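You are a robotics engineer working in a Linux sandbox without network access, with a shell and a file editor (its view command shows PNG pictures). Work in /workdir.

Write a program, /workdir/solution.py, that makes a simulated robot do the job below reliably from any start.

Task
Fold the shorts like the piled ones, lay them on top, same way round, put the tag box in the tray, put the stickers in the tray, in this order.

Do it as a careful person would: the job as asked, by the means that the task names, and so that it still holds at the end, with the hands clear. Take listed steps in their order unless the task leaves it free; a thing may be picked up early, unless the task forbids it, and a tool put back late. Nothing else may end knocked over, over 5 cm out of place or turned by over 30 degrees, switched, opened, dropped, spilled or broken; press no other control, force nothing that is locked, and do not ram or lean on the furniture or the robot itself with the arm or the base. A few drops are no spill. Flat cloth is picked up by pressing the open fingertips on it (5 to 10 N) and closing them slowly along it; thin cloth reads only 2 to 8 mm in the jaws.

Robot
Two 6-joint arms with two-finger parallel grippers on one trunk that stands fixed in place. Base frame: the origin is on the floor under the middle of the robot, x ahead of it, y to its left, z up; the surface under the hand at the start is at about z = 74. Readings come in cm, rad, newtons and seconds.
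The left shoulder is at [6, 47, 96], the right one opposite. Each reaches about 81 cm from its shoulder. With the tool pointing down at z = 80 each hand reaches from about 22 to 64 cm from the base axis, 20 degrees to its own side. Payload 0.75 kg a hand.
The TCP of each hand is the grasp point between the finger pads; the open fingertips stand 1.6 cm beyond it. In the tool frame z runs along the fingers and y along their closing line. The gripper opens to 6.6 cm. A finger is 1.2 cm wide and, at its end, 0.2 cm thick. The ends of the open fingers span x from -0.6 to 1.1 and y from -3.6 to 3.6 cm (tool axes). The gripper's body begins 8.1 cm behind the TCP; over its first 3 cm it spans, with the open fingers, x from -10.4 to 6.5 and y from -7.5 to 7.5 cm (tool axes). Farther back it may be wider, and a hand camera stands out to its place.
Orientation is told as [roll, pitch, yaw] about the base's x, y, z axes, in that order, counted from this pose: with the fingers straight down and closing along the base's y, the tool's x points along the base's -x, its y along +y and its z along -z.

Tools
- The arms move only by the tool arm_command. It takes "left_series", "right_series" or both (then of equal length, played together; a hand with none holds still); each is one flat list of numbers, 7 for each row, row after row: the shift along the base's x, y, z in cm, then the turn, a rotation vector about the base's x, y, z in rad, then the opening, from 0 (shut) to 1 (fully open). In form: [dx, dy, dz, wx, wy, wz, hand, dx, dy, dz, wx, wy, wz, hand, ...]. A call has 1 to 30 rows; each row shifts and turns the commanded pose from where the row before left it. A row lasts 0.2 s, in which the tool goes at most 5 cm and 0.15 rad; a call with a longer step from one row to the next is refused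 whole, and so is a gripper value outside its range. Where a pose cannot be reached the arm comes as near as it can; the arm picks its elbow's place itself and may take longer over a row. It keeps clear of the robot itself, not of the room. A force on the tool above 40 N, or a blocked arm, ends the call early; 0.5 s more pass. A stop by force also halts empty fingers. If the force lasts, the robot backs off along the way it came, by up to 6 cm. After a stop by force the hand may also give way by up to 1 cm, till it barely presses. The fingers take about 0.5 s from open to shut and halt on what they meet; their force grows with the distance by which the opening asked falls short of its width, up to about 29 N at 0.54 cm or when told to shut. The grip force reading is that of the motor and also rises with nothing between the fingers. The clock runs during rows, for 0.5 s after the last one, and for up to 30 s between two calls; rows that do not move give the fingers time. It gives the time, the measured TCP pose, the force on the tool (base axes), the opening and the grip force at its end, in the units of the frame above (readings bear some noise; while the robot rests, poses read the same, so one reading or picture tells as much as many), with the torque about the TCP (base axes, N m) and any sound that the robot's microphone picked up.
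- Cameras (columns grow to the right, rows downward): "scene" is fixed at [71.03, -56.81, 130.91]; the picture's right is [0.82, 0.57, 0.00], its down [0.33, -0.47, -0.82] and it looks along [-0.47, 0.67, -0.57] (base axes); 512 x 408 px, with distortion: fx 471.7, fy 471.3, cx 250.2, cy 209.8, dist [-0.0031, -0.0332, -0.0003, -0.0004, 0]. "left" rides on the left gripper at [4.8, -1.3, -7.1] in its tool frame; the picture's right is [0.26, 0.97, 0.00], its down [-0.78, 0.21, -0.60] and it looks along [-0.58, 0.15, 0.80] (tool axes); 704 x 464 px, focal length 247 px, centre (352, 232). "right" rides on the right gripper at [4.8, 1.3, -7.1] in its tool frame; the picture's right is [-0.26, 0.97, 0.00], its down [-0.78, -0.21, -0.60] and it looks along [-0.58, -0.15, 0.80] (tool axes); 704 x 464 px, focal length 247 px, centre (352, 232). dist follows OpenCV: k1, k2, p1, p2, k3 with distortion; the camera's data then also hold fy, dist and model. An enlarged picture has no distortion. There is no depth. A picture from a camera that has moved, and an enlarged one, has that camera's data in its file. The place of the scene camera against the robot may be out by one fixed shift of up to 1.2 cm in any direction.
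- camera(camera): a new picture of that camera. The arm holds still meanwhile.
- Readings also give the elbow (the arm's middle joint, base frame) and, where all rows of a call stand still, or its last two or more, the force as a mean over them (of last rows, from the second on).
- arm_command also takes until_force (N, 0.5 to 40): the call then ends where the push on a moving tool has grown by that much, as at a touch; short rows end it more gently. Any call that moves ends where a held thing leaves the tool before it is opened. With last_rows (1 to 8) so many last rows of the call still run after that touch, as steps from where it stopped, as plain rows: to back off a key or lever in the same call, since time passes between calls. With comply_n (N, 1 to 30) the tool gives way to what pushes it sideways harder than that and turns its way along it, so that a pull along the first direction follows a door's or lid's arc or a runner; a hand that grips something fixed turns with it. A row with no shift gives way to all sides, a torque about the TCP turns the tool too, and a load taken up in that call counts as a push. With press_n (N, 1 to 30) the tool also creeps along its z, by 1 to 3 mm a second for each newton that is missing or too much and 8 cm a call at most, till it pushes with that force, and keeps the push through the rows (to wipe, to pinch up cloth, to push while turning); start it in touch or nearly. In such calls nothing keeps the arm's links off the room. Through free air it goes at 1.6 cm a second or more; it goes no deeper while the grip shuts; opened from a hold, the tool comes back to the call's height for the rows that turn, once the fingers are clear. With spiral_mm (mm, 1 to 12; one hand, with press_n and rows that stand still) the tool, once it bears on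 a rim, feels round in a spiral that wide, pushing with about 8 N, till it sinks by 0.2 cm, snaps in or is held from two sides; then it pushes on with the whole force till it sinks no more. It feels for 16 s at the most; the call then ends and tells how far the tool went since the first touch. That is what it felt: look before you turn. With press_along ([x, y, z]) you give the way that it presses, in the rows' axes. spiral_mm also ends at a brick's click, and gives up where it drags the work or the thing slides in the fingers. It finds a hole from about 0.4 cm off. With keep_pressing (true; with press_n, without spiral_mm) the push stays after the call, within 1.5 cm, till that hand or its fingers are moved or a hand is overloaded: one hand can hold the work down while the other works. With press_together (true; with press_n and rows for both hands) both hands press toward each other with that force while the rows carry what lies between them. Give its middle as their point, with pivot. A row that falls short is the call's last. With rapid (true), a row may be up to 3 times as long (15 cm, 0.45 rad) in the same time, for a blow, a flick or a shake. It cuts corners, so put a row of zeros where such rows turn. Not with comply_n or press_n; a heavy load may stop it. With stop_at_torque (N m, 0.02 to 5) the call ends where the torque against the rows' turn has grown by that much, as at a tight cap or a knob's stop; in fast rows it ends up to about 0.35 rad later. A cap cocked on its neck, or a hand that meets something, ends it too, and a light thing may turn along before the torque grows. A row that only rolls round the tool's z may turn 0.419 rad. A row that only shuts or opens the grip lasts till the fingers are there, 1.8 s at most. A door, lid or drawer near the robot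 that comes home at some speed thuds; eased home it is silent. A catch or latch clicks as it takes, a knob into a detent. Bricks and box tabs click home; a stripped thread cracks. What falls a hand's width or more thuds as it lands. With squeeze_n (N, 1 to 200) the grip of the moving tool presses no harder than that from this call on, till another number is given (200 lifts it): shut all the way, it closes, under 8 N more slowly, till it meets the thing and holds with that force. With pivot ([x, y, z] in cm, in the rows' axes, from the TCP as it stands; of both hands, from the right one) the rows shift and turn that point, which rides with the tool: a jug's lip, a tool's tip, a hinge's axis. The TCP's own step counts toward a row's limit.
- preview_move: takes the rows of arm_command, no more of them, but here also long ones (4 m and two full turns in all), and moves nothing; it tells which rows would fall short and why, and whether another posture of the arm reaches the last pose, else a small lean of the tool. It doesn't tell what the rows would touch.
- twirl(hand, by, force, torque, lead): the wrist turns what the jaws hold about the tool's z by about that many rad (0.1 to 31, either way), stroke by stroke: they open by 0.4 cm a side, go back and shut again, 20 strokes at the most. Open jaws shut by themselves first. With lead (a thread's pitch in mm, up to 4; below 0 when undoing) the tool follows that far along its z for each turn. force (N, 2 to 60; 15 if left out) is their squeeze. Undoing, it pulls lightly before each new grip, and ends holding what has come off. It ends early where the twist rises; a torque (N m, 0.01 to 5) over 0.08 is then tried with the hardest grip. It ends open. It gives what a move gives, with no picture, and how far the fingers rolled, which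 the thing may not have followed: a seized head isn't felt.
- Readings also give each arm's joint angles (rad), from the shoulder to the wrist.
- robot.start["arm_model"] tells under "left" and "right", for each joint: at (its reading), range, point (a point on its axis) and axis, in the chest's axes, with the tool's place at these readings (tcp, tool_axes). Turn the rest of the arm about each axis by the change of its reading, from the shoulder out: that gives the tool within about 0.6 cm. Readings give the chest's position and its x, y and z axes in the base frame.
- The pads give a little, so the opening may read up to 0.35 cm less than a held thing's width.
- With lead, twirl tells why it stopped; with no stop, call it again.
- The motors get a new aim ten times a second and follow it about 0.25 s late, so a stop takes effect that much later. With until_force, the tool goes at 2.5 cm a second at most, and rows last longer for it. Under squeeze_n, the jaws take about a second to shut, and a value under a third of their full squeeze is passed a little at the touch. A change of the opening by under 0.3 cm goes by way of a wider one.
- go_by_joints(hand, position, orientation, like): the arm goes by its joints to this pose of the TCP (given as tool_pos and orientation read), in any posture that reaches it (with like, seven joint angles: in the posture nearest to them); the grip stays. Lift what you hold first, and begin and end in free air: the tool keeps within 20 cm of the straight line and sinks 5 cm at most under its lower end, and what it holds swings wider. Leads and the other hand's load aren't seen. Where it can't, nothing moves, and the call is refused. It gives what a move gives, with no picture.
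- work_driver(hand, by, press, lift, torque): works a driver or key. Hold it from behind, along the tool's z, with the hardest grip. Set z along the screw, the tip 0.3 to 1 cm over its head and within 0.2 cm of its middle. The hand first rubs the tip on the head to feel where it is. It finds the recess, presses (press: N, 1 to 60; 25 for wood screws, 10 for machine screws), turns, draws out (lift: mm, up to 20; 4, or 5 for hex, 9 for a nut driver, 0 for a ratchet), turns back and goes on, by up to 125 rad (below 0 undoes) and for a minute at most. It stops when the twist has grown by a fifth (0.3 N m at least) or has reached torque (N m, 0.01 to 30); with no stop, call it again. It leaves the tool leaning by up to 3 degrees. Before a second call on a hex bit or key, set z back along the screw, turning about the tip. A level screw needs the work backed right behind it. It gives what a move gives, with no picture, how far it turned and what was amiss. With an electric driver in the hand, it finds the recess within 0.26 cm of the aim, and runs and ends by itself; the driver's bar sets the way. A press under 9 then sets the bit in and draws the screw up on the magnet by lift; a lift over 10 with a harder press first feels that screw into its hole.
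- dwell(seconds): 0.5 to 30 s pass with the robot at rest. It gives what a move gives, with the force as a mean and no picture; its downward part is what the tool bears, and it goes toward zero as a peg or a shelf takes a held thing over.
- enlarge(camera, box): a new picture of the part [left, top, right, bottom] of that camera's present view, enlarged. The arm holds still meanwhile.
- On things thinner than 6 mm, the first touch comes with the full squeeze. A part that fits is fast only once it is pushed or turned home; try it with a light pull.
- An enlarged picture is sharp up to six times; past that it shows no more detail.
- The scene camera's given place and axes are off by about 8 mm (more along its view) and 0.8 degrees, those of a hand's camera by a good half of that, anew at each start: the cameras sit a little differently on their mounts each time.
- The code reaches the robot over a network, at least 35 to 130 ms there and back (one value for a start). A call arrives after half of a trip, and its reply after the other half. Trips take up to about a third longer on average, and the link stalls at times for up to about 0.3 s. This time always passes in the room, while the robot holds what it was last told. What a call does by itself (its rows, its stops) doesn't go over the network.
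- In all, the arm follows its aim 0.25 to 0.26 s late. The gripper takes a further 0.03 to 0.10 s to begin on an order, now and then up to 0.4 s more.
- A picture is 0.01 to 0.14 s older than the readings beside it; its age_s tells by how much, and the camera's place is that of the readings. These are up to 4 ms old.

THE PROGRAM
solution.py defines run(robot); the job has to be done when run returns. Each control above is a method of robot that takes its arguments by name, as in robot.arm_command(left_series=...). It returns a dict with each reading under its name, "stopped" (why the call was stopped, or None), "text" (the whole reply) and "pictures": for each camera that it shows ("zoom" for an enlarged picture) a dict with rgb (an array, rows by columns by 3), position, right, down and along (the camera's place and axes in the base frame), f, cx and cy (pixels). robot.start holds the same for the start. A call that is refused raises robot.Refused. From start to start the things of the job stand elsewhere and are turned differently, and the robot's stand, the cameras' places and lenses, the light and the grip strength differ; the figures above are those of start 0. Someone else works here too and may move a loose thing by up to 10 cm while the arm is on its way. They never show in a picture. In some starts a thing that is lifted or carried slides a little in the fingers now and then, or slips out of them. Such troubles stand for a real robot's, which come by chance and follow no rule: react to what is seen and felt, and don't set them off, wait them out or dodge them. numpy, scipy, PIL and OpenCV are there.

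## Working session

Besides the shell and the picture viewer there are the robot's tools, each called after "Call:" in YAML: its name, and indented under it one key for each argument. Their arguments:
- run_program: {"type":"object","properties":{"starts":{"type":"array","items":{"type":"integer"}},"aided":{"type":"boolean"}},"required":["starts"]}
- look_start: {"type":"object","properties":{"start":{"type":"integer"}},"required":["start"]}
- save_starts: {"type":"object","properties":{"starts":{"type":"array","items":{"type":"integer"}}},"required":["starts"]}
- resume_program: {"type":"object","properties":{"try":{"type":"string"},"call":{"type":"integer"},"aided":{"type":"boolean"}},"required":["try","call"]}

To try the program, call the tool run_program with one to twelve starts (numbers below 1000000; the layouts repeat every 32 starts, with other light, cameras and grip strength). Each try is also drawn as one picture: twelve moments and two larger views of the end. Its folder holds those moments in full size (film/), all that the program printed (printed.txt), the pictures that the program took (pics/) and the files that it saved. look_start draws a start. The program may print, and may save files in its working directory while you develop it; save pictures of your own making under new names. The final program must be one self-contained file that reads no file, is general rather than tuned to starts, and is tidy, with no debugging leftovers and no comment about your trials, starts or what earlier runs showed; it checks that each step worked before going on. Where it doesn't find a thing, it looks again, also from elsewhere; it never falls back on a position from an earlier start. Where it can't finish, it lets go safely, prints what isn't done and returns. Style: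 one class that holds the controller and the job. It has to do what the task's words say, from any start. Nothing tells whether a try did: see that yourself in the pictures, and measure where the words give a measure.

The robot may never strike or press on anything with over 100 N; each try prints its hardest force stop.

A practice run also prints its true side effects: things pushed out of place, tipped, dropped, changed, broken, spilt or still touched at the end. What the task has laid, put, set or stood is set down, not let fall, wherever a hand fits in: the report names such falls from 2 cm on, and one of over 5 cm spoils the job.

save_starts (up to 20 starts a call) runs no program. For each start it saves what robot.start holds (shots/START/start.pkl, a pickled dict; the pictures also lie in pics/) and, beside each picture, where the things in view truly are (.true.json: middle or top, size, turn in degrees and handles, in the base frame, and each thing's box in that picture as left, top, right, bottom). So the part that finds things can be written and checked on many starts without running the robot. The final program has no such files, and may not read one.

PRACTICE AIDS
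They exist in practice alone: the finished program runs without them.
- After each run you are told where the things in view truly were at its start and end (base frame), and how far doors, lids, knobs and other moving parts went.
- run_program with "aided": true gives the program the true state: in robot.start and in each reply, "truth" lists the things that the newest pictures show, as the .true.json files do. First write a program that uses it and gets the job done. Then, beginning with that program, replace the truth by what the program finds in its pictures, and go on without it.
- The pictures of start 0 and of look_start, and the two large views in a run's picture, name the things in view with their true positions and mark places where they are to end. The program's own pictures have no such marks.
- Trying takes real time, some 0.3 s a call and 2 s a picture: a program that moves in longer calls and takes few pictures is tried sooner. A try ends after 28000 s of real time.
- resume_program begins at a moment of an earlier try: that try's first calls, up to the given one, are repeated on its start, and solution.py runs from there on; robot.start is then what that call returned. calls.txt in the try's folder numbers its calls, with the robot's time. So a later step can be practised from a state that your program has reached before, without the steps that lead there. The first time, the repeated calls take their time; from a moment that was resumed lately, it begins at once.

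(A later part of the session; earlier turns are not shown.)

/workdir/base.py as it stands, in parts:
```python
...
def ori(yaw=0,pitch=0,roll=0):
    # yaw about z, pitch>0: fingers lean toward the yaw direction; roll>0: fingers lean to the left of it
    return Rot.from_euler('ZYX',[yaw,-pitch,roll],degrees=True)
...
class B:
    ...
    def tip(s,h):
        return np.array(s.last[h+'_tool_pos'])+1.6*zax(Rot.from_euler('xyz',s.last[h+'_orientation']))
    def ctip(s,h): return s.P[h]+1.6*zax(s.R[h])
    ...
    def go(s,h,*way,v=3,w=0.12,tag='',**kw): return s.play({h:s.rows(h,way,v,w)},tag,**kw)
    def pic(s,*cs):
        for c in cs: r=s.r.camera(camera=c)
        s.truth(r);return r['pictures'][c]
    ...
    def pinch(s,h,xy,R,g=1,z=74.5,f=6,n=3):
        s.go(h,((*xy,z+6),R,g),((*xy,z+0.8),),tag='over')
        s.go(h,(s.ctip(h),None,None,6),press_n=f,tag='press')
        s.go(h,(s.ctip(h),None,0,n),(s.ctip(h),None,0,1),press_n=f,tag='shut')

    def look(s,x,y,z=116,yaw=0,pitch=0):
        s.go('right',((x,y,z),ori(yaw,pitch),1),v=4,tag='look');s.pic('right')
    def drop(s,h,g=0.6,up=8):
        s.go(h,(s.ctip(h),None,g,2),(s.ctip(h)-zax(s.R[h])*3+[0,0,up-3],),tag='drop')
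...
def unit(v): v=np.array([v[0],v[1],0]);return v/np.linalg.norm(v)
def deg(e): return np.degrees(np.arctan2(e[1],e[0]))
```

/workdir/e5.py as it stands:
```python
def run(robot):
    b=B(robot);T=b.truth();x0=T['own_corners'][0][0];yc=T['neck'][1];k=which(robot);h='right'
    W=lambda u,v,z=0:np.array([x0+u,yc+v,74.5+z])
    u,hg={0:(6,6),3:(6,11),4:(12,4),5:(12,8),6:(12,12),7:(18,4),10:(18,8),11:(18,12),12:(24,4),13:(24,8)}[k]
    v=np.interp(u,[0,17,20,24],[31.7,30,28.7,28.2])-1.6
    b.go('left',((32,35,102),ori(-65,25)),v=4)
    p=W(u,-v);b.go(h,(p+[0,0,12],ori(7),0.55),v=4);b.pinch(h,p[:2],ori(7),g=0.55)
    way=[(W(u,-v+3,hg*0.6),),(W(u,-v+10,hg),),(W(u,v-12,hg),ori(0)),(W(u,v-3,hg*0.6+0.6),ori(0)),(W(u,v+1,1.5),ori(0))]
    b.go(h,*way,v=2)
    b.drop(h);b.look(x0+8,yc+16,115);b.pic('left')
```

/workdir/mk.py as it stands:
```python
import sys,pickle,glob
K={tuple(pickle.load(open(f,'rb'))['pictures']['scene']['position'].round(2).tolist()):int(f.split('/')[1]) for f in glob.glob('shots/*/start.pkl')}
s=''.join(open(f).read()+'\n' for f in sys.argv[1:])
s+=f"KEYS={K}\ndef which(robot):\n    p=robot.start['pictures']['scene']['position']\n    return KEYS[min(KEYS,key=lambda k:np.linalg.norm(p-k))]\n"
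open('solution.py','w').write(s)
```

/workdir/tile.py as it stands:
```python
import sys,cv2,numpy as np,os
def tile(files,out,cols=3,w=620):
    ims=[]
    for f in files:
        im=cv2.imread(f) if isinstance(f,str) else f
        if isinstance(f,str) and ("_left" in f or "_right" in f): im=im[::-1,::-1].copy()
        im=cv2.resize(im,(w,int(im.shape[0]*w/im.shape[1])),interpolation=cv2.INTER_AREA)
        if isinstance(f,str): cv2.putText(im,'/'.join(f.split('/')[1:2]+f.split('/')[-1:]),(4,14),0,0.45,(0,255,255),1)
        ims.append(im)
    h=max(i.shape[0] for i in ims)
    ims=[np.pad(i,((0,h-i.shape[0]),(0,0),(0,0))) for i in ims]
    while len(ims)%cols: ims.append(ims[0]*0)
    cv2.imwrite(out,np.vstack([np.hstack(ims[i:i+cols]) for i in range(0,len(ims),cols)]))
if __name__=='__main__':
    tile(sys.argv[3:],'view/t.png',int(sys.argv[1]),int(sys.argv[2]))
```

Call:
run_program:
  starts: [0,3,4,5,6,7,10,11,12,13]
  aided: true

```text
start 0: the program ran to its end; ended at 24 s after 11 calls; force stops 0; side effects: none; picture: runs/009_start0/film.png
truly, at the start (base frame, cm): red shorts middle [48.8, -23.0, 74.3], its own corners (two of the hem, then the upper outer ends) [[25.0, 8.7, 74.6], [25.0, -54.7, 74.6], [73.0, -42.8, 74.7], [72.9, -3.5, 75.1]], the middle of its top edge [73.0, -23.0, 74.2], 100% lying open; tag box middle [33.8, 28.2, 75.4], turned 61.0 degrees; order tray top [48.0, 21.0, 74.4], turned -90.0 degrees; stickers middle [29.5, 12.9, 75.3], turned 176.0 degrees; tray middle [48.0, 21.0, 76.0], turned -90.0 degrees
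truly, at the end (base frame, cm): red shorts middle [48.8, -23.0, 74.2], its own corners (two of the hem, then the upper outer ends) [[25.0, 8.8, 74.5], [25.0, -54.8, 74.5], [73.0, -42.9, 74.6], [72.9, -3.5, 75.0]], the middle of its top edge [73.0, -23.0, 74.2], 100% lying open; tag box middle [33.8, 28.2, 75.4], turned 61.0 degrees; order tray top [48.0, 21.0, 74.4], turned -90.0 degrees; stickers middle [29.4, 13.4, 75.3], turned 176.0 degrees; tray middle [48.0, 21.0, 76.0], turned -90.0 degrees

start 3: the program ran to its end; ended at 25 s after 11 calls; force stops 0; side effects: none; picture: runs/009_start3/film.png
truly, at the start (base frame, cm): red shorts middle [48.8, -23.0, 74.3], its own corners (two of the hem, then the upper outer ends) [[25.0, 8.7, 74.6], [25.0, -54.7, 74.6], [73.0, -42.8, 74.7], [72.9, -3.5, 75.1]], the middle of its top edge [73.0, -23.0, 74.2], 100% lying open; tag box middle [27.0, 23.7, 75.4], turned -5.0 degrees; order tray top [48.0, 21.0, 74.4], turned -90.0 degrees; stickers middle [26.7, 16.0, 75.3], turned -93.0 degrees; tray middle [48.0, 21.0, 76.0], turned -90.0 degrees
truly, at the end (base frame, cm): red shorts middle [48.8, -23.0, 74.2], its own corners (two of the hem, then the upper outer ends) [[25.0, 8.8, 74.5], [25.0, -54.8, 74.4], [73.0, -42.9, 74.5], [72.9, -3.5, 75.0]], the middle of its top edge [73.0, -23.0, 74.2], 100% lying open; tag box middle [27.0, 23.7, 75.4], turned -5.0 degrees; order tray top [48.0, 21.0, 74.4], turned -90.0 degrees; stickers middle [26.7, 16.0, 75.3], turned -93.0 degrees; tray middle [48.0, 21.0, 76.0], turned -90.0 degrees

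start 4: the program ran to its end; ended at 24 s after 11 calls; force stops 0; side effects: none; picture: runs/009_start4/film.png
truly, at the start (base frame, cm): red shorts middle [48.8, -23.0, 74.3], its own corners (two of the hem, then the upper outer ends) [[25.0, 8.7, 74.6], [25.0, -54.7, 74.6], [73.0, -42.8, 74.7], [72.9, -3.5, 75.1]], the middle of its top edge [73.0, -23.0, 74.2], 100% lying open; tag box middle [35.8, 30.0, 75.4], turned 65.0 degrees; order tray top [48.0, 21.0, 74.4], turned -90.0 degrees; stickers middle [33.1, 20.3, 75.3], turned -77.0 degrees; tray middle [48.0, 21.0, 76.0], turned -90.0 degrees
truly, at the end (base frame, cm): red shorts middle [48.8, -23.0, 74.2], its own corners (two of the hem, then the upper outer ends) [[25.0, 8.7, 74.3], [25.1, -54.7, 74.3], [73.0, -42.9, 74.5], [72.9, -3.5, 75.0]], the middle of its top edge [73.0, -23.0, 74.2], 100% lying open; tag box middle [35.8, 30.0, 75.4], turned 65.0 degrees; order tray top [48.0, 21.0, 74.4], turned -90.0 degrees; stickers middle [33.1, 20.3, 75.3], turned -77.0 degrees; tray middle [48.0, 21.0, 76.0], turned -90.0 degrees

start 5: the program ran to its end; ended at 23 s after 11 calls; force stops 0; side effects: none; picture: runs/009_start5/film.png
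truly, at the start (base frame, cm): red shorts middle [48.8, -23.0, 74.3], its own corners (two of the hem, then the upper outer ends) [[25.0, 8.7, 74.6], [25.0, -54.7, 74.6], [73.0, -42.8, 74.7], [72.9, -3.5, 75.1]], the middle of its top edge [73.0, -23.0, 74.2], 100% lying open; tag box middle [28.6, 15.2, 75.4], turned -117.0 degrees; order tray top [48.0, 21.0, 74.4], turned -90.0 degrees; stickers middle [33.8, 27.6, 75.3], turned -163.0 degrees; tray middle [48.0, 21.0, 76.0], turned -90.0 degrees
truly, at the end (base frame, cm): red shorts middle [48.8, -23.0, 74.2], its own corners (two of the hem, then the upper outer ends) [[25.0, 8.8, 74.5], [25.0, -54.7, 74.3], [72.9, -42.9, 74.5], [72.9, -3.5, 75.0]], the middle of its top edge [73.0, -23.0, 74.2], 100% lying open; tag box middle [28.6, 15.2, 75.4], turned -117.0 degrees; order tray top [48.0, 21.0, 74.4], turned -90.0 degrees; stickers middle [33.8, 27.6, 75.3], turned -163.0 degrees; tray middle [48.0, 21.0, 76.0], turned -90.0 degrees

start 6: the program ran to its end; ended at 25 s after 11 calls; force stops 0; side effects: none; picture: runs/009_start6/film.png
truly, at the start (base frame, cm): red shorts middle [48.8, -28.0, 74.3], its own corners (two of the hem, then the upper outer ends) [[25.0, 3.7, 74.6], [25.0, -59.7, 74.6], [73.0, -47.8, 74.7], [72.9, -8.5, 75.1]], the middle of its top edge [73.0, -28.0, 74.2], 100% lying open; tag box middle [28.0, 17.7, 75.4], turned -173.0 degrees; order tray top [48.0, 16.0, 74.4], turned -90.0 degrees; stickers middle [27.2, 8.2, 75.3], turned 4.0 degrees; tray middle [48.0, 16.0, 76.0], turned -90.0 degrees
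truly, at the end (base frame, cm): red shorts middle [48.8, -28.0, 74.2], its own corners (two of the hem, then the upper outer ends) [[25.0, 3.8, 74.4], [25.0, -59.7, 74.3], [72.9, -47.9, 74.5], [72.9, -8.5, 75.0]], the middle of its top edge [73.0, -28.0, 74.2], 100% lying open; tag box middle [28.0, 17.7, 75.4], turned -173.0 degrees; order tray top [48.0, 16.0, 74.4], turned -90.0 degrees; stickers middle [27.2, 8.2, 75.3], turned 4.0 degrees; tray middle [48.0, 16.0, 76.0], turned -90.0 degrees

start 7: the program ran to its end; ended at 23 s after 10 calls; force stops 0; side effects: none; picture: runs/009_start7/film.png
truly, at the start (base frame, cm): red shorts middle [48.8, -23.0, 74.3], its own corners (two of the hem, then the upper outer ends) [[25.0, 8.7, 74.6], [25.0, -54.7, 74.6], [73.0, -42.8, 74.7], [72.9, -3.5, 75.1]], the middle of its top edge [73.0, -23.0, 74.2], 100% lying open; tag box middle [32.1, 35.7, 75.4], turned -62.0 degrees; order tray top [48.0, 21.0, 74.4], turned -90.0 degrees; stickers middle [34.9, 18.6, 75.3], turned 98.0 degrees; tray middle [48.0, 21.0, 76.0], turned -90.0 degrees
truly, at the end (base frame, cm): red shorts middle [48.8, -23.0, 74.2], its own corners (two of the hem, then the upper outer ends) [[25.0, 8.8, 74.5], [25.1, -54.8, 74.2], [73.0, -42.9, 74.5], [72.9, -3.5, 75.0]], the middle of its top edge [73.0, -23.0, 74.2], 100% lying open; tag box middle [32.1, 35.7, 75.4], turned -62.0 degrees; order tray top [48.0, 21.0, 74.4], turned -90.0 degrees; stickers middle [34.9, 18.6, 75.3], turned 98.0 degrees; tray middle [48.0, 21.0, 76.0], turned -90.0 degrees

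start 10: the program ran to its end; ended at 25 s after 11 calls; force stops 0; side effects: none; picture: runs/009_start10/film.png
truly, at the start (base frame, cm): red shorts middle [48.8, -33.0, 74.3], its own corners (two of the hem, then the upper outer ends) [[25.0, -1.3, 74.6], [25.0, -64.7, 74.6], [73.0, -52.8, 74.7], [72.9, -13.5, 75.1]], the middle of its top edge [73.0, -33.0, 74.2], 100% lying open; tag box middle [39.6, 23.3, 75.4], turned 172.0 degrees; order tray top [48.0, 11.0, 74.4], turned -90.0 degrees; stickers middle [35.1, 5.8, 75.3], turned 36.0 degrees; tray middle [48.0, 11.0, 76.0], turned -90.0 degrees
truly, at the end (base frame, cm): red shorts middle [48.4, -18.2, 74.6], its own corners (two of the hem, then the upper outer ends) [[25.3, 1.3, 74.2], [37.9, -19.2, 75.4], [71.9, -14.9, 75.9], [72.5, -12.8, 74.9]], the middle of its top edge [71.3, -32.2, 74.4], 52% lying open; tag box middle [39.6, 23.3, 75.4], turned 172.0 degrees; order tray top [48.0, 11.0, 74.4], turned -90.0 degrees; stickers middle [35.1, 5.8, 75.3], turned 36.0 degrees; tray middle [48.0, 11.0, 76.0], turned -90.0 degrees

start 11: the program ran to its end; ended at 24 s after 11 calls; force stops 0; side effects: none; picture: runs/009_start11/film.png
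truly, at the start (base frame, cm): red shorts middle [48.8, -23.0, 74.3], its own corners (two of the hem, then the upper outer ends) [[25.0, 8.7, 74.6], [25.0, -54.7, 74.6], [73.0, -42.8, 74.7], [72.9, -3.5, 75.1]], the middle of its top edge [73.0, -23.0, 74.2], 100% lying open; tag box middle [35.8, 35.1, 75.4], turned 178.0 degrees; order tray top [48.0, 21.0, 74.4], turned -90.0 degrees; stickers middle [32.1, 22.2, 75.3], turned -131.0 degrees; tray middle [48.0, 21.0, 76.0], turned -90.0 degrees
truly, at the end (base frame, cm): red shorts middle [48.8, -23.0, 74.2], its own corners (two of the hem, then the upper outer ends) [[25.0, 8.8, 74.4], [25.0, -54.7, 74.4], [72.9, -42.9, 74.5], [72.9, -3.5, 75.0]], the middle of its top edge [73.0, -23.0, 74.2], 100% lying open; tag box middle [35.8, 35.1, 75.4], turned 178.0 degrees; order tray top [48.0, 21.0, 74.4], turned -90.0 degrees; stickers middle [32.1, 22.2, 75.3], turned -131.0 degrees; tray middle [48.0, 21.0, 76.0], turned -90.0 degrees

start 12: the program ran to its end; ended at 28 s after 11 calls; force stops 0; side effects: none; picture: runs/009_start12/film.png
truly, at the start (base frame, cm): red shorts middle [48.8, -33.0, 74.3], its own corners (two of the hem, then the upper outer ends) [[25.0, -1.3, 74.6], [25.0, -64.7, 74.6], [73.0, -52.8, 74.7], [72.9, -13.5, 75.1]], the middle of its top edge [73.0, -33.0, 74.2], 100% lying open; tag box middle [37.1, 26.2, 75.4], turned 78.0 degrees; order tray top [48.0, 11.0, 74.4], turned -90.0 degrees; stickers middle [30.8, 8.0, 75.3], turned -66.0 degrees; tray middle [48.0, 11.0, 76.0], turned -90.0 degrees
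truly, at the end (base frame, cm): red shorts middle [49.3, -17.9, 74.6], its own corners (two of the hem, then the upper outer ends) [[25.4, 1.8, 74.2], [35.6, -25.4, 75.8], [72.6, -12.6, 75.6], [73.1, -11.3, 74.9]], the middle of its top edge [72.2, -30.7, 74.7], 53% lying open; tag box middle [37.1, 26.2, 75.4], turned 78.0 degrees; order tray top [48.0, 11.0, 74.4], turned -90.0 degrees; stickers middle [30.8, 8.0, 75.3], turned -66.0 degrees; tray middle [48.0, 11.0, 76.0], turned -90.0 degrees

start 13: the program ran to its end; ended at 27 s after 11 calls; force stops 0; side effects: none; picture: runs/009_start13/film.png
truly, at the start (base frame, cm): red shorts middle [48.8, -28.0, 74.3], its own corners (two of the hem, then the upper outer ends) [[25.0, 3.7, 74.6], [25.0, -59.7, 74.6], [73.0, -47.8, 74.7], [72.9, -8.5, 75.1]], the middle of its top edge [73.0, -28.0, 74.2], 100% lying open; tag box middle [25.2, 8.7, 75.4], turned 3.0 degrees; order tray top [48.0, 16.0, 74.4], turned -90.0 degrees; stickers middle [34.9, 13.4, 75.3], turned 163.0 degrees; tray middle [48.0, 16.0, 76.0], turned -90.0 degrees
truly, at the end (base frame, cm): red shorts middle [49.8, -13.5, 74.7], its own corners (two of the hem, then the upper outer ends) [[25.9, 5.9, 74.3], [42.5, -22.6, 77.1], [72.6, -6.9, 76.2], [73.1, -7.5, 74.8]], the middle of its top edge [72.5, -26.3, 75.4], 50% lying open; tag box middle [25.2, 8.7, 75.4], turned 3.0 degrees; order tray top [48.0, 16.0, 74.4], turned -90.0 degrees; stickers middle [34.9, 13.4, 75.3], turned 163.0 degrees; tray middle [48.0, 16.0, 76.0], turned -90.0 degrees
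```

```bash
cd /workdir; grep -E "NOFIT|reach" runs/009*/log.txt | cut -c1-250;  python3 tile.py 5 390 $(for s in 0 3 4 5 6 7 10 11 12 13; do ls runs/009_start$s/pics/*right.png | tail -1; done)
```

```text
(no output)
```

View /workdir/view/t.png

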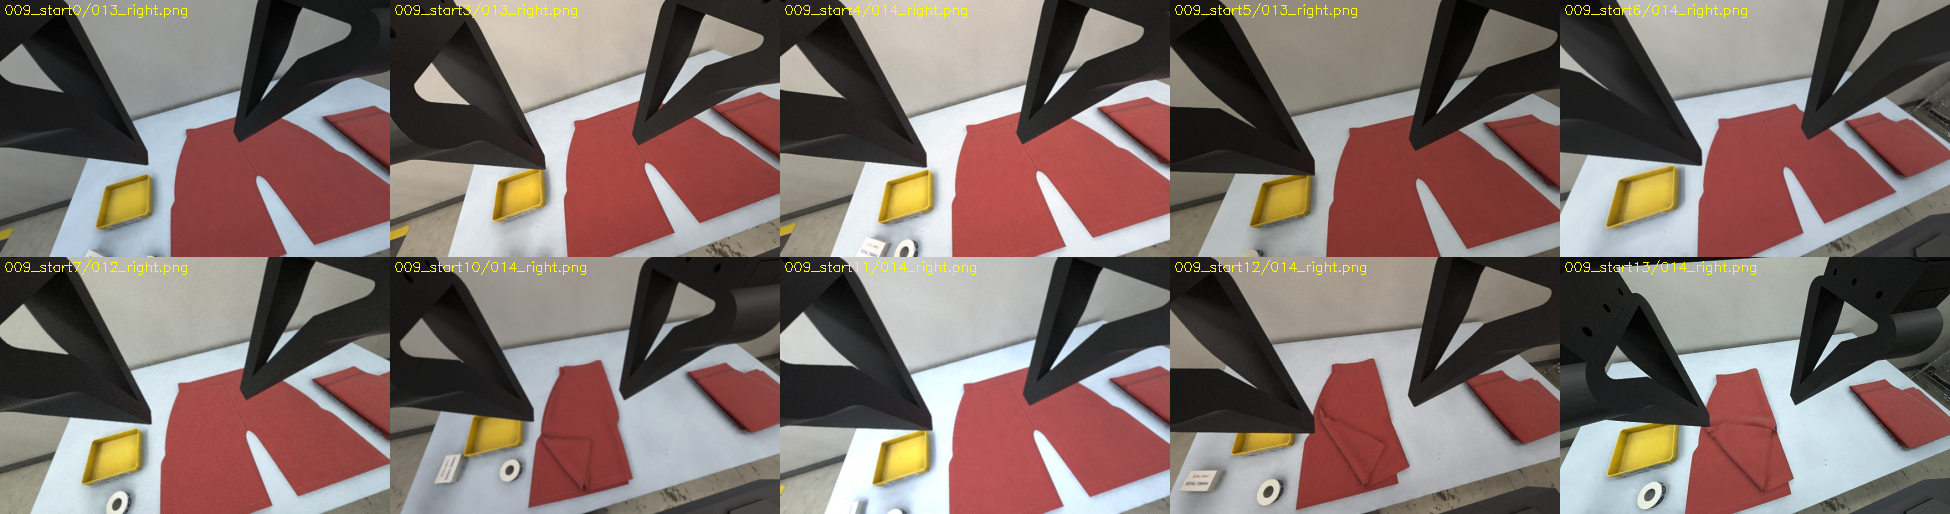

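```bash
cd /workdir; for s in 0 4 5 7 11 10 12; do grep -E -A1 "shut" runs/009_start$s/log.txt | cut -c1-200; done; grep -E "over|press" runs/009_start{0,4}/log.txt
```

```text
10.8 shut r tip [ 31.16 -52.3   75.03] cmd [ 31.   -52.5   75.28] F [1.9, -0.1, 4.0] w 0.0 g 22.6 
17.4  r tip [30.85  1.32 78.19] cmd [31.    1.7  79.06] F [-4.4, -9.3, 1.7] w 0.0 g 22.2 
11.5 shut r tip [ 36.75 -51.85  74.2 ] cmd [ 37.   -51.9   74.72] F [-2.5, 0.0, 11.7] w 0.0 g 15.1 
18.1  r tip [36.37  2.6  76.46] cmd [37.   2.9 77.5] F [-7.3, -11.2, 2.2] w 0.0 g 15.3 
10.8 shut r tip [ 37.16 -51.9   74.31] cmd [ 37.   -51.9   74.77] F [1.5, -0.9, 4.3] w 0.0 g 24.5 
17.4  r tip [36.9   2.47 78.75] cmd [37.   2.9 79.9] F [-7.8, -12.1, 1.3] w 0.0 g 24.5 
15.9 shut r tip [ 43.11 -50.93  74.09] cmd [ 43.   -50.97  74.52] F [-0.6, 0.9, 9.3] w 0.11 g 3.6 
17.3  r tip [ 42.86 -48.51  75.7 ] cmd [43.   3.3 77. ] F [0.4, -0.3, 2.1] w 0.04 g 0.2 stopped in row 5 (right hand): the held thing left the tool; the commanded pose is now the measured one stopped 
10.8 shut r tip [ 42.95 -50.71  74.2 ] cmd [ 43.   -50.97  74.65] F [-1.8, 0.7, 11.3] w 0.0 g 25.6 
17.4  r tip [42.73 -1.72 83.05] cmd [43.   -1.63 83.98] F [-8.9, -11.9, -0.2] w 0.0 g 26.0 
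12.6 shut r tip [ 43.32 -60.89  74.29] cmd [ 43.   -60.97  74.25] F [0.2, 0.8, 10.3] w 0.4 g 25.9 
19.2  r tip [43.05 -7.5  77.84] cmd [43.  -6.7 78.6] F [-7.7, -10.2, 0.7] w 0.22 g 25.9 
15.5 shut r tip [ 49.11 -59.42  74.21] cmd [ 49.  -59.6  74.2] F [-0.9, -0.4, 9.2] w 0.6 g 11.6 
22.1  r tip [48.88 -7.23 75.65] cmd [49.   -6.73 76.5 ] F [-11.2, -9.4, 1.0] w 0.44 g 32.4 
runs/009_start0/log.txt:7.3 over r tip [ 31.16 -52.38  76.31] cmd [ 31.  -52.5  75.3] F [2.7, -0.6, 2.4] w 3.6 g 0.0 
runs/009_start0/log.txt:9.1 press r tip [ 31.14 -52.38  75.28] cmd [ 31.  -52.5  75.3] F [2.6, -0.2, 3.2] w 3.6 g 0.1 
runs/009_start4/log.txt:7.6 over r tip [ 36.68 -51.9   76.09] cmd [ 37.  -51.9  75.3] F [1.4, -0.4, 2.1] w 3.64 g 0.1 
runs/009_start4/log.txt:9.3 press r tip [ 36.6  -51.84  74.72] cmd [ 37.  -51.9  75.3] F [0.7, -0.9, 3.8] w 3.64 g 0.2 
```

```bash
cd /workdir; python3 - <<'E'
s=open('base.py').read()
s=s.replace('''        s.go(h,(s.ctip(h),None,None,6),press_n=f,tag='press')
''','''        s.press(h,f)
''').replace('''    def look(''','''    def press(s,h,f):
        for i in range(6):
            z=s.tip(h)[2];s.go(h,(s.ctip(h),None,None,10 if i==0 else 5),press_n=f,tag='press')
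            if z-s.tip(h)[2]<0.1: break
    def look(''').replace("((*xy,z+0.8),),tag='over'","((*xy,z+0.3),),tag='over'")
open('base.py','w').write(s)
E
sed -i 's/u,hg={.*/u,hg={0:(6,6),3:(6,11),4:(10,4),5:(10,8),6:(10,13),10:(13,8),12:(3,7),13:(3,14)}[k]/' e5.py; python3 mk.py base.py e5.py
```

```text
(no output)
```

Call:
run_program:
  starts: [0,3,4,5,6,10,12,13]
  aided: true

```text
start 0: the program ran to its end; ended at 27 s after 12 calls; force stops 0; side effects: none; picture: runs/010_start0/film.png
truly, at the start (base frame, cm): red shorts middle [48.8, -23.0, 74.3], its own corners (two of the hem, then the upper outer ends) [[25.0, 8.7, 74.6], [25.0, -54.7, 74.6], [73.0, -42.8, 74.7], [72.9, -3.5, 75.1]], the middle of its top edge [73.0, -23.0, 74.2], 100% lying open; tag box middle [33.8, 28.2, 75.4], turned 61.0 degrees; order tray top [48.0, 21.0, 74.4], turned -90.0 degrees; stickers middle [29.5, 12.9, 75.3], turned 176.0 degrees; tray middle [48.0, 21.0, 76.0], turned -90.0 degrees
truly, at the end (base frame, cm): red shorts middle [48.6, -23.5, 74.2], its own corners (two of the hem, then the upper outer ends) [[25.2, 8.5, 74.5], [25.5, -55.8, 74.3], [73.0, -42.9, 74.5], [72.4, -3.9, 75.0]], the middle of its top edge [72.6, -23.3, 74.2], 100% lying open; tag box middle [33.8, 28.2, 75.4], turned 61.0 degrees; order tray top [48.0, 21.0, 74.4], turned -90.0 degrees; stickers middle [29.4, 13.3, 75.3], turned 176.0 degrees; tray middle [48.0, 21.0, 76.0], turned -90.0 degrees

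start 3: the program ran to its end; ended at 27 s after 12 calls; force stops 0; side effects: none; picture: runs/010_start3/film.png
truly, at the start (base frame, cm): red shorts middle [48.8, -23.0, 74.3], its own corners (two of the hem, then the upper outer ends) [[25.0, 8.7, 74.6], [25.0, -54.7, 74.6], [73.0, -42.8, 74.7], [72.9, -3.5, 75.1]], the middle of its top edge [73.0, -23.0, 74.2], 100% lying open; tag box middle [27.0, 23.7, 75.4], turned -5.0 degrees; order tray top [48.0, 21.0, 74.4], turned -90.0 degrees; stickers middle [26.7, 16.0, 75.3], turned -93.0 degrees; tray middle [48.0, 21.0, 76.0], turned -90.0 degrees
truly, at the end (base frame, cm): red shorts middle [46.6, -8.8, 74.7], its own corners (two of the hem, then the upper outer ends) [[25.5, 12.6, 74.2], [26.2, 10.8, 76.3], [61.2, -22.1, 76.0], [71.9, -4.5, 75.0]], the middle of its top edge [69.0, -23.8, 74.3], 53% lying open; tag box middle [27.0, 23.7, 75.4], turned -5.0 degrees; order tray top [48.0, 21.0, 74.4], turned -90.0 degrees; stickers middle [26.7, 16.0, 75.3], turned -93.0 degrees; tray middle [48.0, 21.0, 76.0], turned -90.0 degrees

start 4: the program ran to its end; ended at 30 s after 12 calls; force stops 0; side effects: none; picture: runs/010_start4/film.png
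truly, at the start (base frame, cm): red shorts middle [48.8, -23.0, 74.3], its own corners (two of the hem, then the upper outer ends) [[25.0, 8.7, 74.6], [25.0, -54.7, 74.6], [73.0, -42.8, 74.7], [72.9, -3.5, 75.1]], the middle of its top edge [73.0, -23.0, 74.2], 100% lying open; tag box middle [35.8, 30.0, 75.4], turned 65.0 degrees; order tray top [48.0, 21.0, 74.4], turned -90.0 degrees; stickers middle [33.1, 20.3, 75.3], turned -77.0 degrees; tray middle [48.0, 21.0, 76.0], turned -90.0 degrees
truly, at the end (base frame, cm): red shorts middle [46.2, -6.3, 74.5], its own corners (two of the hem, then the upper outer ends) [[26.5, 17.4, 74.2], [26.4, 12.8, 75.9], [70.3, -8.7, 75.0], [71.5, -3.0, 74.9]], the middle of its top edge [67.6, -22.1, 74.2], 57% lying open; tag box middle [35.8, 30.0, 75.4], turned 65.0 degrees; order tray top [48.0, 21.0, 74.4], turned -90.0 degrees; stickers middle [33.1, 20.3, 75.3], turned -77.0 degrees; tray middle [48.0, 21.0, 76.0], turned -90.0 degrees

start 5: the program ran to its end; ended at 25 s after 11 calls; force stops 0; side effects: none; picture: runs/010_start5/film.png
truly, at the start (base frame, cm): red shorts middle [48.8, -23.0, 74.3], its own corners (two of the hem, then the upper outer ends) [[25.0, 8.7, 74.6], [25.0, -54.7, 74.6], [73.0, -42.8, 74.7], [72.9, -3.5, 75.1]], the middle of its top edge [73.0, -23.0, 74.2], 100% lying open; tag box middle [28.6, 15.2, 75.4], turned -117.0 degrees; order tray top [48.0, 21.0, 74.4], turned -90.0 degrees; stickers middle [33.8, 27.6, 75.3], turned -163.0 degrees; tray middle [48.0, 21.0, 76.0], turned -90.0 degrees
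truly, at the end (base frame, cm): red shorts middle [48.6, -23.5, 74.2], its own corners (two of the hem, then the upper outer ends) [[25.2, 8.6, 74.5], [26.0, -55.9, 74.3], [72.7, -43.3, 74.5], [72.5, -3.9, 75.0]], the middle of its top edge [72.7, -23.4, 74.2], 100% lying open; tag box middle [28.6, 15.2, 75.4], turned -117.0 degrees; order tray top [48.0, 21.0, 74.4], turned -90.0 degrees; stickers middle [33.8, 27.6, 75.3], turned -163.0 degrees; tray middle [48.0, 21.0, 76.0], turned -90.0 degrees

start 6: the program ran to its end; ended at 28 s after 12 calls; force stops 0; side effects: none; picture: runs/010_start6/film.png
truly, at the start (base frame, cm): red shorts middle [48.8, -28.0, 74.3], its own corners (two of the hem, then the upper outer ends) [[25.0, 3.7, 74.6], [25.0, -59.7, 74.6], [73.0, -47.8, 74.7], [72.9, -8.5, 75.1]], the middle of its top edge [73.0, -28.0, 74.2], 100% lying open; tag box middle [28.0, 17.7, 75.4], turned -173.0 degrees; order tray top [48.0, 16.0, 74.4], turned -90.0 degrees; stickers middle [27.2, 8.2, 75.3], turned 4.0 degrees; tray middle [48.0, 16.0, 76.0], turned -90.0 degrees
truly, at the end (base frame, cm): red shorts middle [47.2, -14.9, 74.6], its own corners (two of the hem, then the upper outer ends) [[25.3, 5.7, 74.3], [32.1, -2.5, 74.5], [61.3, -26.2, 75.3], [72.3, -9.7, 75.0]], the middle of its top edge [69.9, -29.1, 74.2], 55% lying open; tag box middle [28.0, 17.7, 75.4], turned -173.0 degrees; order tray top [48.0, 16.0, 74.4], turned -90.0 degrees; stickers middle [27.2, 8.2, 75.3], turned 4.0 degrees; tray middle [48.0, 16.0, 76.0], turned -90.0 degrees

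start 10: the program ran to its end; ended at 30 s after 12 calls; force stops 0; side effects: none; picture: runs/010_start10/film.png
truly, at the start (base frame, cm): red shorts middle [48.8, -33.0, 74.3], its own corners (two of the hem, then the upper outer ends) [[25.0, -1.3, 74.6], [25.0, -64.7, 74.6], [73.0, -52.8, 74.7], [72.9, -13.5, 75.1]], the middle of its top edge [73.0, -33.0, 74.2], 100% lying open; tag box middle [39.6, 23.3, 75.4], turned 172.0 degrees; order tray top [48.0, 11.0, 74.4], turned -90.0 degrees; stickers middle [35.1, 5.8, 75.3], turned 36.0 degrees; tray middle [48.0, 11.0, 76.0], turned -90.0 degrees
truly, at the end (base frame, cm): red shorts middle [47.5, -17.7, 74.5], its own corners (two of the hem, then the upper outer ends) [[25.2, 2.5, 74.3], [34.0, -13.2, 76.0], [71.6, -15.9, 75.3], [72.1, -13.3, 74.9]], the middle of its top edge [70.0, -32.7, 74.3], 53% lying open; tag box middle [39.6, 23.3, 75.4], turned 172.0 degrees; order tray top [48.0, 11.0, 74.4], turned -90.0 degrees; stickers middle [35.1, 5.8, 75.3], turned 36.0 degrees; tray middle [48.0, 11.0, 76.0], turned -90.0 degrees

start 12: the program ran to its end; ended at 31 s after 12 calls; force stops 0; side effects: none; picture: runs/010_start12/film.png
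truly, at the start (base frame, cm): red shorts middle [48.8, -33.0, 74.3], its own corners (two of the hem, then the upper outer ends) [[25.0, -1.3, 74.6], [25.0, -64.7, 74.6], [73.0, -52.8, 74.7], [72.9, -13.5, 75.1]], the middle of its top edge [73.0, -33.0, 74.2], 100% lying open; tag box middle [37.1, 26.2, 75.4], turned 78.0 degrees; order tray top [48.0, 11.0, 74.4], turned -90.0 degrees; stickers middle [30.8, 8.0, 75.3], turned -66.0 degrees; tray middle [48.0, 11.0, 76.0], turned -90.0 degrees
truly, at the end (base frame, cm): red shorts middle [48.8, -33.0, 74.2], its own corners (two of the hem, then the upper outer ends) [[25.0, -1.2, 74.4], [25.2, -64.7, 74.2], [73.0, -52.9, 74.5], [72.9, -13.5, 74.9]], the middle of its top edge [73.0, -33.0, 74.2], 100% lying open; tag box middle [37.1, 26.2, 75.4], turned 78.0 degrees; order tray top [48.0, 11.0, 74.4], turned -90.0 degrees; stickers middle [30.8, 8.0, 75.3], turned -66.0 degrees; tray middle [48.0, 11.0, 76.0], turned -90.0 degrees

start 13: the program ran to its end; ended at 27 s after 12 calls; force stops 0; side effects: none; picture: runs/010_start13/film.png
truly, at the start (base frame, cm): red shorts middle [48.8, -28.0, 74.3], its own corners (two of the hem, then the upper outer ends) [[25.0, 3.7, 74.6], [25.0, -59.7, 74.6], [73.0, -47.8, 74.7], [72.9, -8.5, 75.1]], the middle of its top edge [73.0, -28.0, 74.2], 100% lying open; tag box middle [25.2, 8.7, 75.4], turned 3.0 degrees; order tray top [48.0, 16.0, 74.4], turned -90.0 degrees; stickers middle [34.9, 13.4, 75.3], turned 163.0 degrees; tray middle [48.0, 16.0, 76.0], turned -90.0 degrees
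truly, at the end (base frame, cm): red shorts middle [45.9, -16.4, 74.7], its own corners (two of the hem, then the upper outer ends) [[25.5, 6.4, 74.2], [25.2, 0.4, 75.3], [58.7, -32.8, 76.3], [71.7, -10.9, 75.0]], the middle of its top edge [68.4, -30.2, 74.2], 57% lying open; tag box middle [25.2, 8.7, 75.4], turned 3.0 degrees; order tray top [48.0, 16.0, 74.4], turned -90.0 degrees; stickers middle [34.9, 13.4, 75.3], turned 163.0 degrees; tray middle [48.0, 16.0, 76.0], turned -90.0 degrees
```

```bash
cd /workdir; grep -E "NOFIT|reach" runs/010*/log.txt | cut -c1-250; grep -h -E "over|press|shut" runs/010_start{0,4}/log.txt;  python3 tile.py 4 480 $(for s in 0 3 4 5 6 10 12 13; do ls runs/010_start$s/pics/*right.png | tail -1; done)
```

```text
7.4 over r tip [ 31.17 -52.42  75.8 ] cmd [ 31.  -52.5  74.8] F [2.7, -0.4, 2.3] w 3.6 g 0.0 
10.0 press r tip [ 31.17 -52.41  74.26] cmd [ 31.  -52.5  74.8] F [-0.7, 0.4, 8.7] w 3.6 g 0.1 
11.7 press r tip [ 31.17 -52.41  74.24] cmd [ 31.   -52.5   74.26] F [-1.0, -0.8, 12.6] w 3.59 g 0.0 
13.9 shut r tip [ 31.21 -52.29  74.22] cmd [ 31.   -52.5   74.24] F [-0.2, 0.4, 10.2] w 0.0 g 22.1 
7.6 over r tip [ 34.76 -52.12  75.63] cmd [ 35.  -52.1  74.8] F [0.8, -0.7, 3.0] w 3.64 g 0.1 
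10.2 press r tip [ 34.82 -52.1   74.2 ] cmd [ 35.  -52.1  74.8] F [-3.2, 0.3, 17.2] w 3.64 g 0.0 
11.7 press r tip [ 34.78 -52.08  74.23] cmd [ 35.  -52.1  74.2] F [-0.2, -0.5, 8.4] w 3.64 g 0.0 
18.4 shut r tip [ 34.8  -51.97  74.25] cmd [ 35.   -52.1   74.23] F [-0.8, 0.9, 8.2] w 0.64 g 10.9 
```

View /workdir/view/t.png

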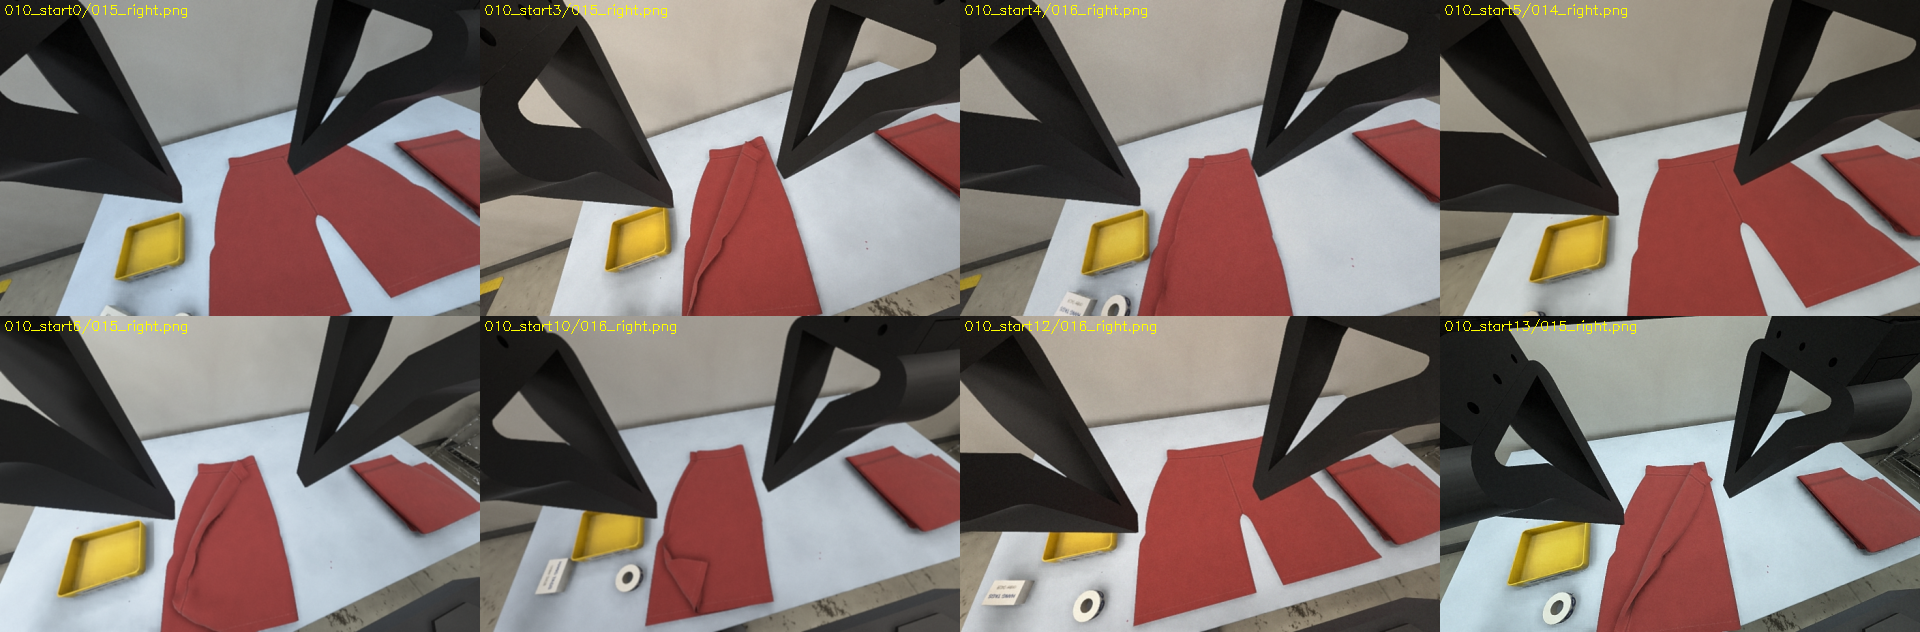

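```bash
cd /workdir; cat > e6.py <<'E'
def run(robot):
    b=B(robot);h='right'
    C=lambda i:np.array(b.T['own_corners'][i]);N=lambda:np.array(b.T['neck'])
    b.go('left',((50,22,98),ori(-105,40)),v=4)
    p=np.array([45,-46.4,75.3]);R=ori(-45)
    b.go(h,(p+[0,0,12],R,1),(p,),v=4);b.press(h,4)
    p=b.ctip(h)
    b.go(h,(p+[4,12,0],ori(-30)),(p+[3,18,0],ori(45)),v=1,w=0.06,press_n=4,tag='slide')
    b.drop(h,1);b.look(35,-28,112);b.pic('left')
    m=(C(2)+C(3))/4+N()/2;e=unit((C(2)+C(3))/2-N());a=np.array([-e[1],e[0],0]) # a: hem->waist
    p=m-2.6*a;R=ori(deg(e))
    b.go(h,(p+[0,0,12],R,1),v=4);b.pinch(h,p[:2],R,g=1,z=75,f=8);b.pic('right')
    p=b.ctip(h);Z=np.array([0,0,1.])
    b.go(h,(p-3*a+4*Z,),(p-12*a+8*Z,),(p-27*a+9*Z,),v=2);b.pic('left','scene')
    b.go(h,(p-42*a+8*Z,),(p-51*a+2*Z,),v=2)
    b.drop(h,0.8);b.look(35,-42,112);b.pic('left')
E
python3 mk.py base.py e6.py
```

```text
(no output)
```

Call:
resume_program:
  try: "007_start22"
  call: 19
  aided: true

```text
start 22: the program ran to its end; ended at 99 s after 23 calls; force stops 0; side effects: none; picture: runs/011_start22/film.png
truly, at the start (base frame, cm): red shorts middle [43.8, -33.0, 74.3], its own corners (two of the hem, then the upper outer ends) [[20.0, -1.3, 74.6], [20.0, -64.7, 74.6], [68.0, -52.8, 74.7], [67.9, -13.5, 75.1]], the middle of its top edge [68.0, -33.0, 74.2], 100% lying open; tag box middle [27.6, 18.5, 75.4], turned -67.0 degrees; order tray top [43.0, 11.0, 74.4], turned -90.0 degrees; stickers middle [28.9, 4.6, 75.3], turned 87.0 degrees; tray middle [43.0, 11.0, 76.0], turned -90.0 degrees
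truly, at the end (base frame, cm): red shorts middle [52.4, -32.8, 74.7], its own corners (two of the hem, then the upper outer ends) [[40.3, -56.3, 75.9], [39.9, -57.0, 74.2], [74.7, -33.3, 74.4], [73.3, -33.1, 76.6]], the middle of its top edge [70.4, -14.7, 75.3], 46% lying open; tag box middle [27.6, 18.5, 75.4], turned -67.0 degrees; order tray top [43.0, 11.0, 74.4], turned -90.0 degrees; stickers middle [28.9, 4.6, 75.3], turned 87.0 degrees; tray middle [43.0, 11.0, 76.0], turned -90.0 degrees
```

```bash
cd /workdir; d=$(ls -d runs/* | tail -1); cut -c1-200 $d/log.txt ;  python3 tile.py 4 480 $(ls $d/pics/*.png | tail -7)
```

```text
48.2  l tip [49.69 22.03 98.15] cmd [50. 22. 98.] F [-8.6, 0.9, -1.4] w 6.59 g 0.1 
51.4  r tip [ 44.94 -46.11  75.88] cmd [ 45.  -46.4  75.3] F [1.8, -0.4, 1.3] w 6.59 g 0.0 
53.9 press r tip [ 44.9  -46.12  74.41] cmd [ 45.  -46.4  75.3] F [-2.4, 0.2, 11.0] w 6.59 g 0.0 
55.5 press r tip [ 44.89 -46.12  74.41] cmd [ 45.   -46.4   74.41] F [-2.0, 0.5, 7.1] w 6.59 g 0.1 
62.0 slide r tip [ 48.18 -30.38  74.45] cmd [ 48.23 -29.76  74.41] F [-6.5, -3.6, 6.2] w 6.59 g 0.0 
63.6 slide r tip [ 48.   -29.06  74.46] cmd [ 48.   -28.4   74.41] F [-5.2, -3.5, 6.9] w 6.59 g 0.0 
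65.2 drop r tip [ 47.19 -28.73  80.79] cmd [ 48.   -28.4   82.46] F [1.9, 0.9, -4.4] w 6.59 g 0.1 
67.6 look r tip [ 35.09 -27.77 110.85] cmd [ 35. -28. 112.] F [0.0, 1.1, -3.5] w 6.59 g 0.0 
   T [50.8, -32.6, 74.8] 78.5 [[41.9, -56.4, 75.9], [41.4, -57.1, 74.2], [72.1, -33.4, 74.4], [70.6, -32.9, 76.7]] 0.45 [68.1, -14.7, 75.5]
   T [50.8, -32.6, 74.8] 78.5 [[41.9, -56.4, 75.9], [41.4, -57.1, 74.2], [72.1, -33.4, 74.4], [70.6, -32.9, 76.7]] 0.45 [68.1, -14.7, 75.5]
71.3  r tip [ 66.52 -24.36  86.62] cmd [ 67.16 -24.38  87.52] F [-14.0, -4.8, -1.2] w 6.59 g 0.2 
72.9 over r tip [ 67.14 -24.18  75.32] cmd [ 67.16 -24.38  75.3 ] F [9.1, 3.2, 10.4] w 6.59 g 0.2 
75.5 press r tip [ 67.25 -24.1   75.35] cmd [ 67.16 -24.38  75.3 ] F [-5.7, -2.2, 10.2] w 6.59 g 0.2 
82.0 shut r tip [ 67.65 -23.93  74.47] cmd [ 67.16 -24.38  75.35] F [-10.5, -3.6, 9.9] w 0.14 g 0.1 
   T [52.8, -32.7, 74.7] 78.8 [[40.3, -56.3, 75.8], [39.9, -57.0, 74.2], [75.8, -32.8, 74.4], [74.4, -32.5, 76.5]] 0.47 [71.3, -14.2, 75.5]
85.9  r tip [ 40.87 -28.99  82.14] cmd [ 40.57 -29.06  83.47] F [6.0, 2.7, -2.9] w 0.0 g 17.2 
   T [52.4, -32.8, 74.7] 78.4 [[40.3, -56.3, 75.9], [39.9, -57.0, 74.2], [74.7, -33.3, 74.4], [73.3, -33.1, 76.6]] 0.46 [70.4, -14.7, 75.3]
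89.0  r tip [ 21.94 -32.26  79.06] cmd [ 16.94 -33.22  76.47] F [-0.5, 1.0, 3.0] w 0.0 g 17.4  right hand out of reach, approached as far as the arm can: row 12 (row 12: the arm would meet the robot's
95.5 drop r tip [ 20.77 -32.94  86.32] cmd [ 21.1  -32.52  86.93] F [0.4, -0.8, -4.0] w 5.32 g 0.0 
98.6 look r tip [ 34.68 -41.79 111.47] cmd [ 35. -42. 112.] F [-4.8, -1.2, -4.4] w 6.59 g 0.1 
   T [52.4, -32.8, 74.7] 78.4 [[40.3, -56.3, 75.9], [39.9, -57.0, 74.2], [74.7, -33.3, 74.4], [73.3, -33.1, 76.6]] 0.46 [70.4, -14.7, 75.3]
   T [52.4, -32.8, 74.7] 78.4 [[40.3, -56.3, 75.9], [39.9, -57.0, 74.2], [74.7, -33.3, 74.4], [73.3, -33.1, 76.6]] 0.46 [70.4, -14.7, 75.3]
```

View /workdir/view/t.png

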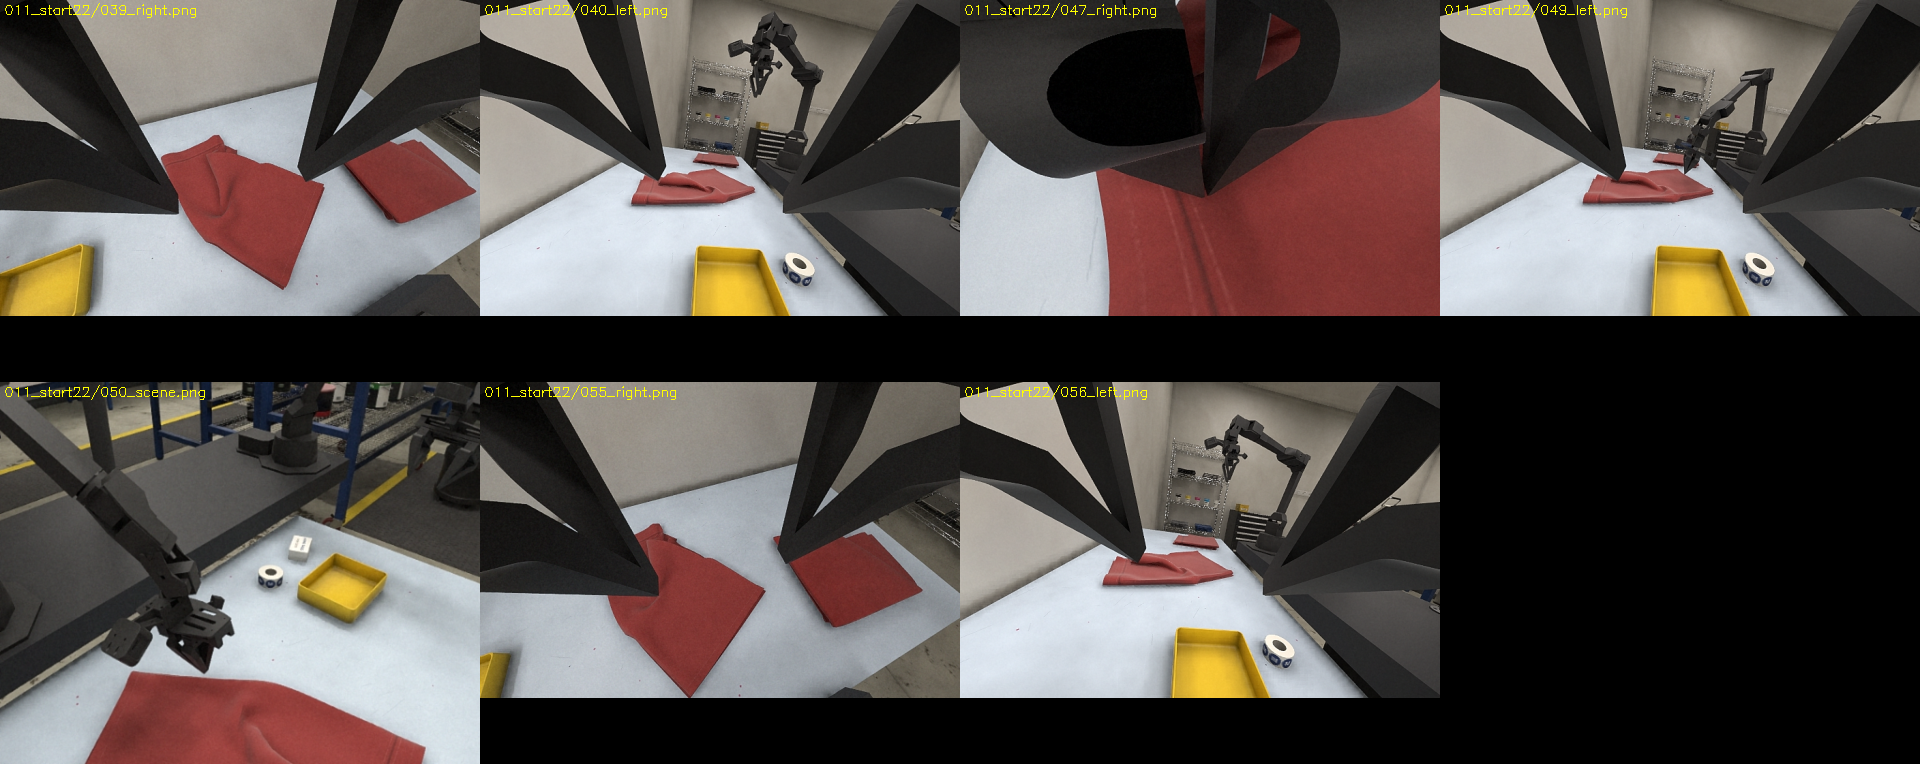

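```bash
cd /workdir; cat > e6.py <<'E'
def run(robot):
    b=B(robot);h='right'
    C=lambda i:np.array(b.T['own_corners'][i]);N=lambda:np.array(b.T['neck'])
    b.go('left',((50,26,98),ori(-105,40)),v=4)
    p=np.array([64,-42.5,75.0]);R=ori(0,8)
    b.go(h,(p+[-3,0,12],R,1),(p,),v=4);b.press(h,4)
    z=b.ctip(h)[2]
    b.go(h,((64,-28,z),ori(25,12)),((58,-16,z),ori(52,12)),((44,-7,z),ori(85,5)),v=1.5,w=0.06,press_n=4,tag='slide')
    b.drop(h,1);b.look(30,-28,112);b.pic('left')
    m=(C(2)+C(3))/4+N()/2;e=unit((C(2)+C(3))/2-N());a=np.array([-e[1],e[0],0]) # a: hem->waist
    p=m-3.6*a;R=ori(deg(e))
    b.go(h,(p+[0,0,12],R,1),v=4);b.pinch(h,p[:2],R,g=1,z=75,f=8);b.pic('right')
    p=b.ctip(h);Z=np.array([0,0,1.])
    b.go(h,(p-3*a+4*Z,),(p-12*a+8*Z,),(p-27*a+9*Z,),v=2);b.pic('left','scene')
    b.go(h,(p-40*a+8*Z,),(p-49*a+2*Z,),v=2)
    b.drop(h,0.8);b.look(30,-42,112);b.pic('left')
E
python3 mk.py base.py e6.py
```

```text
(no output)
```

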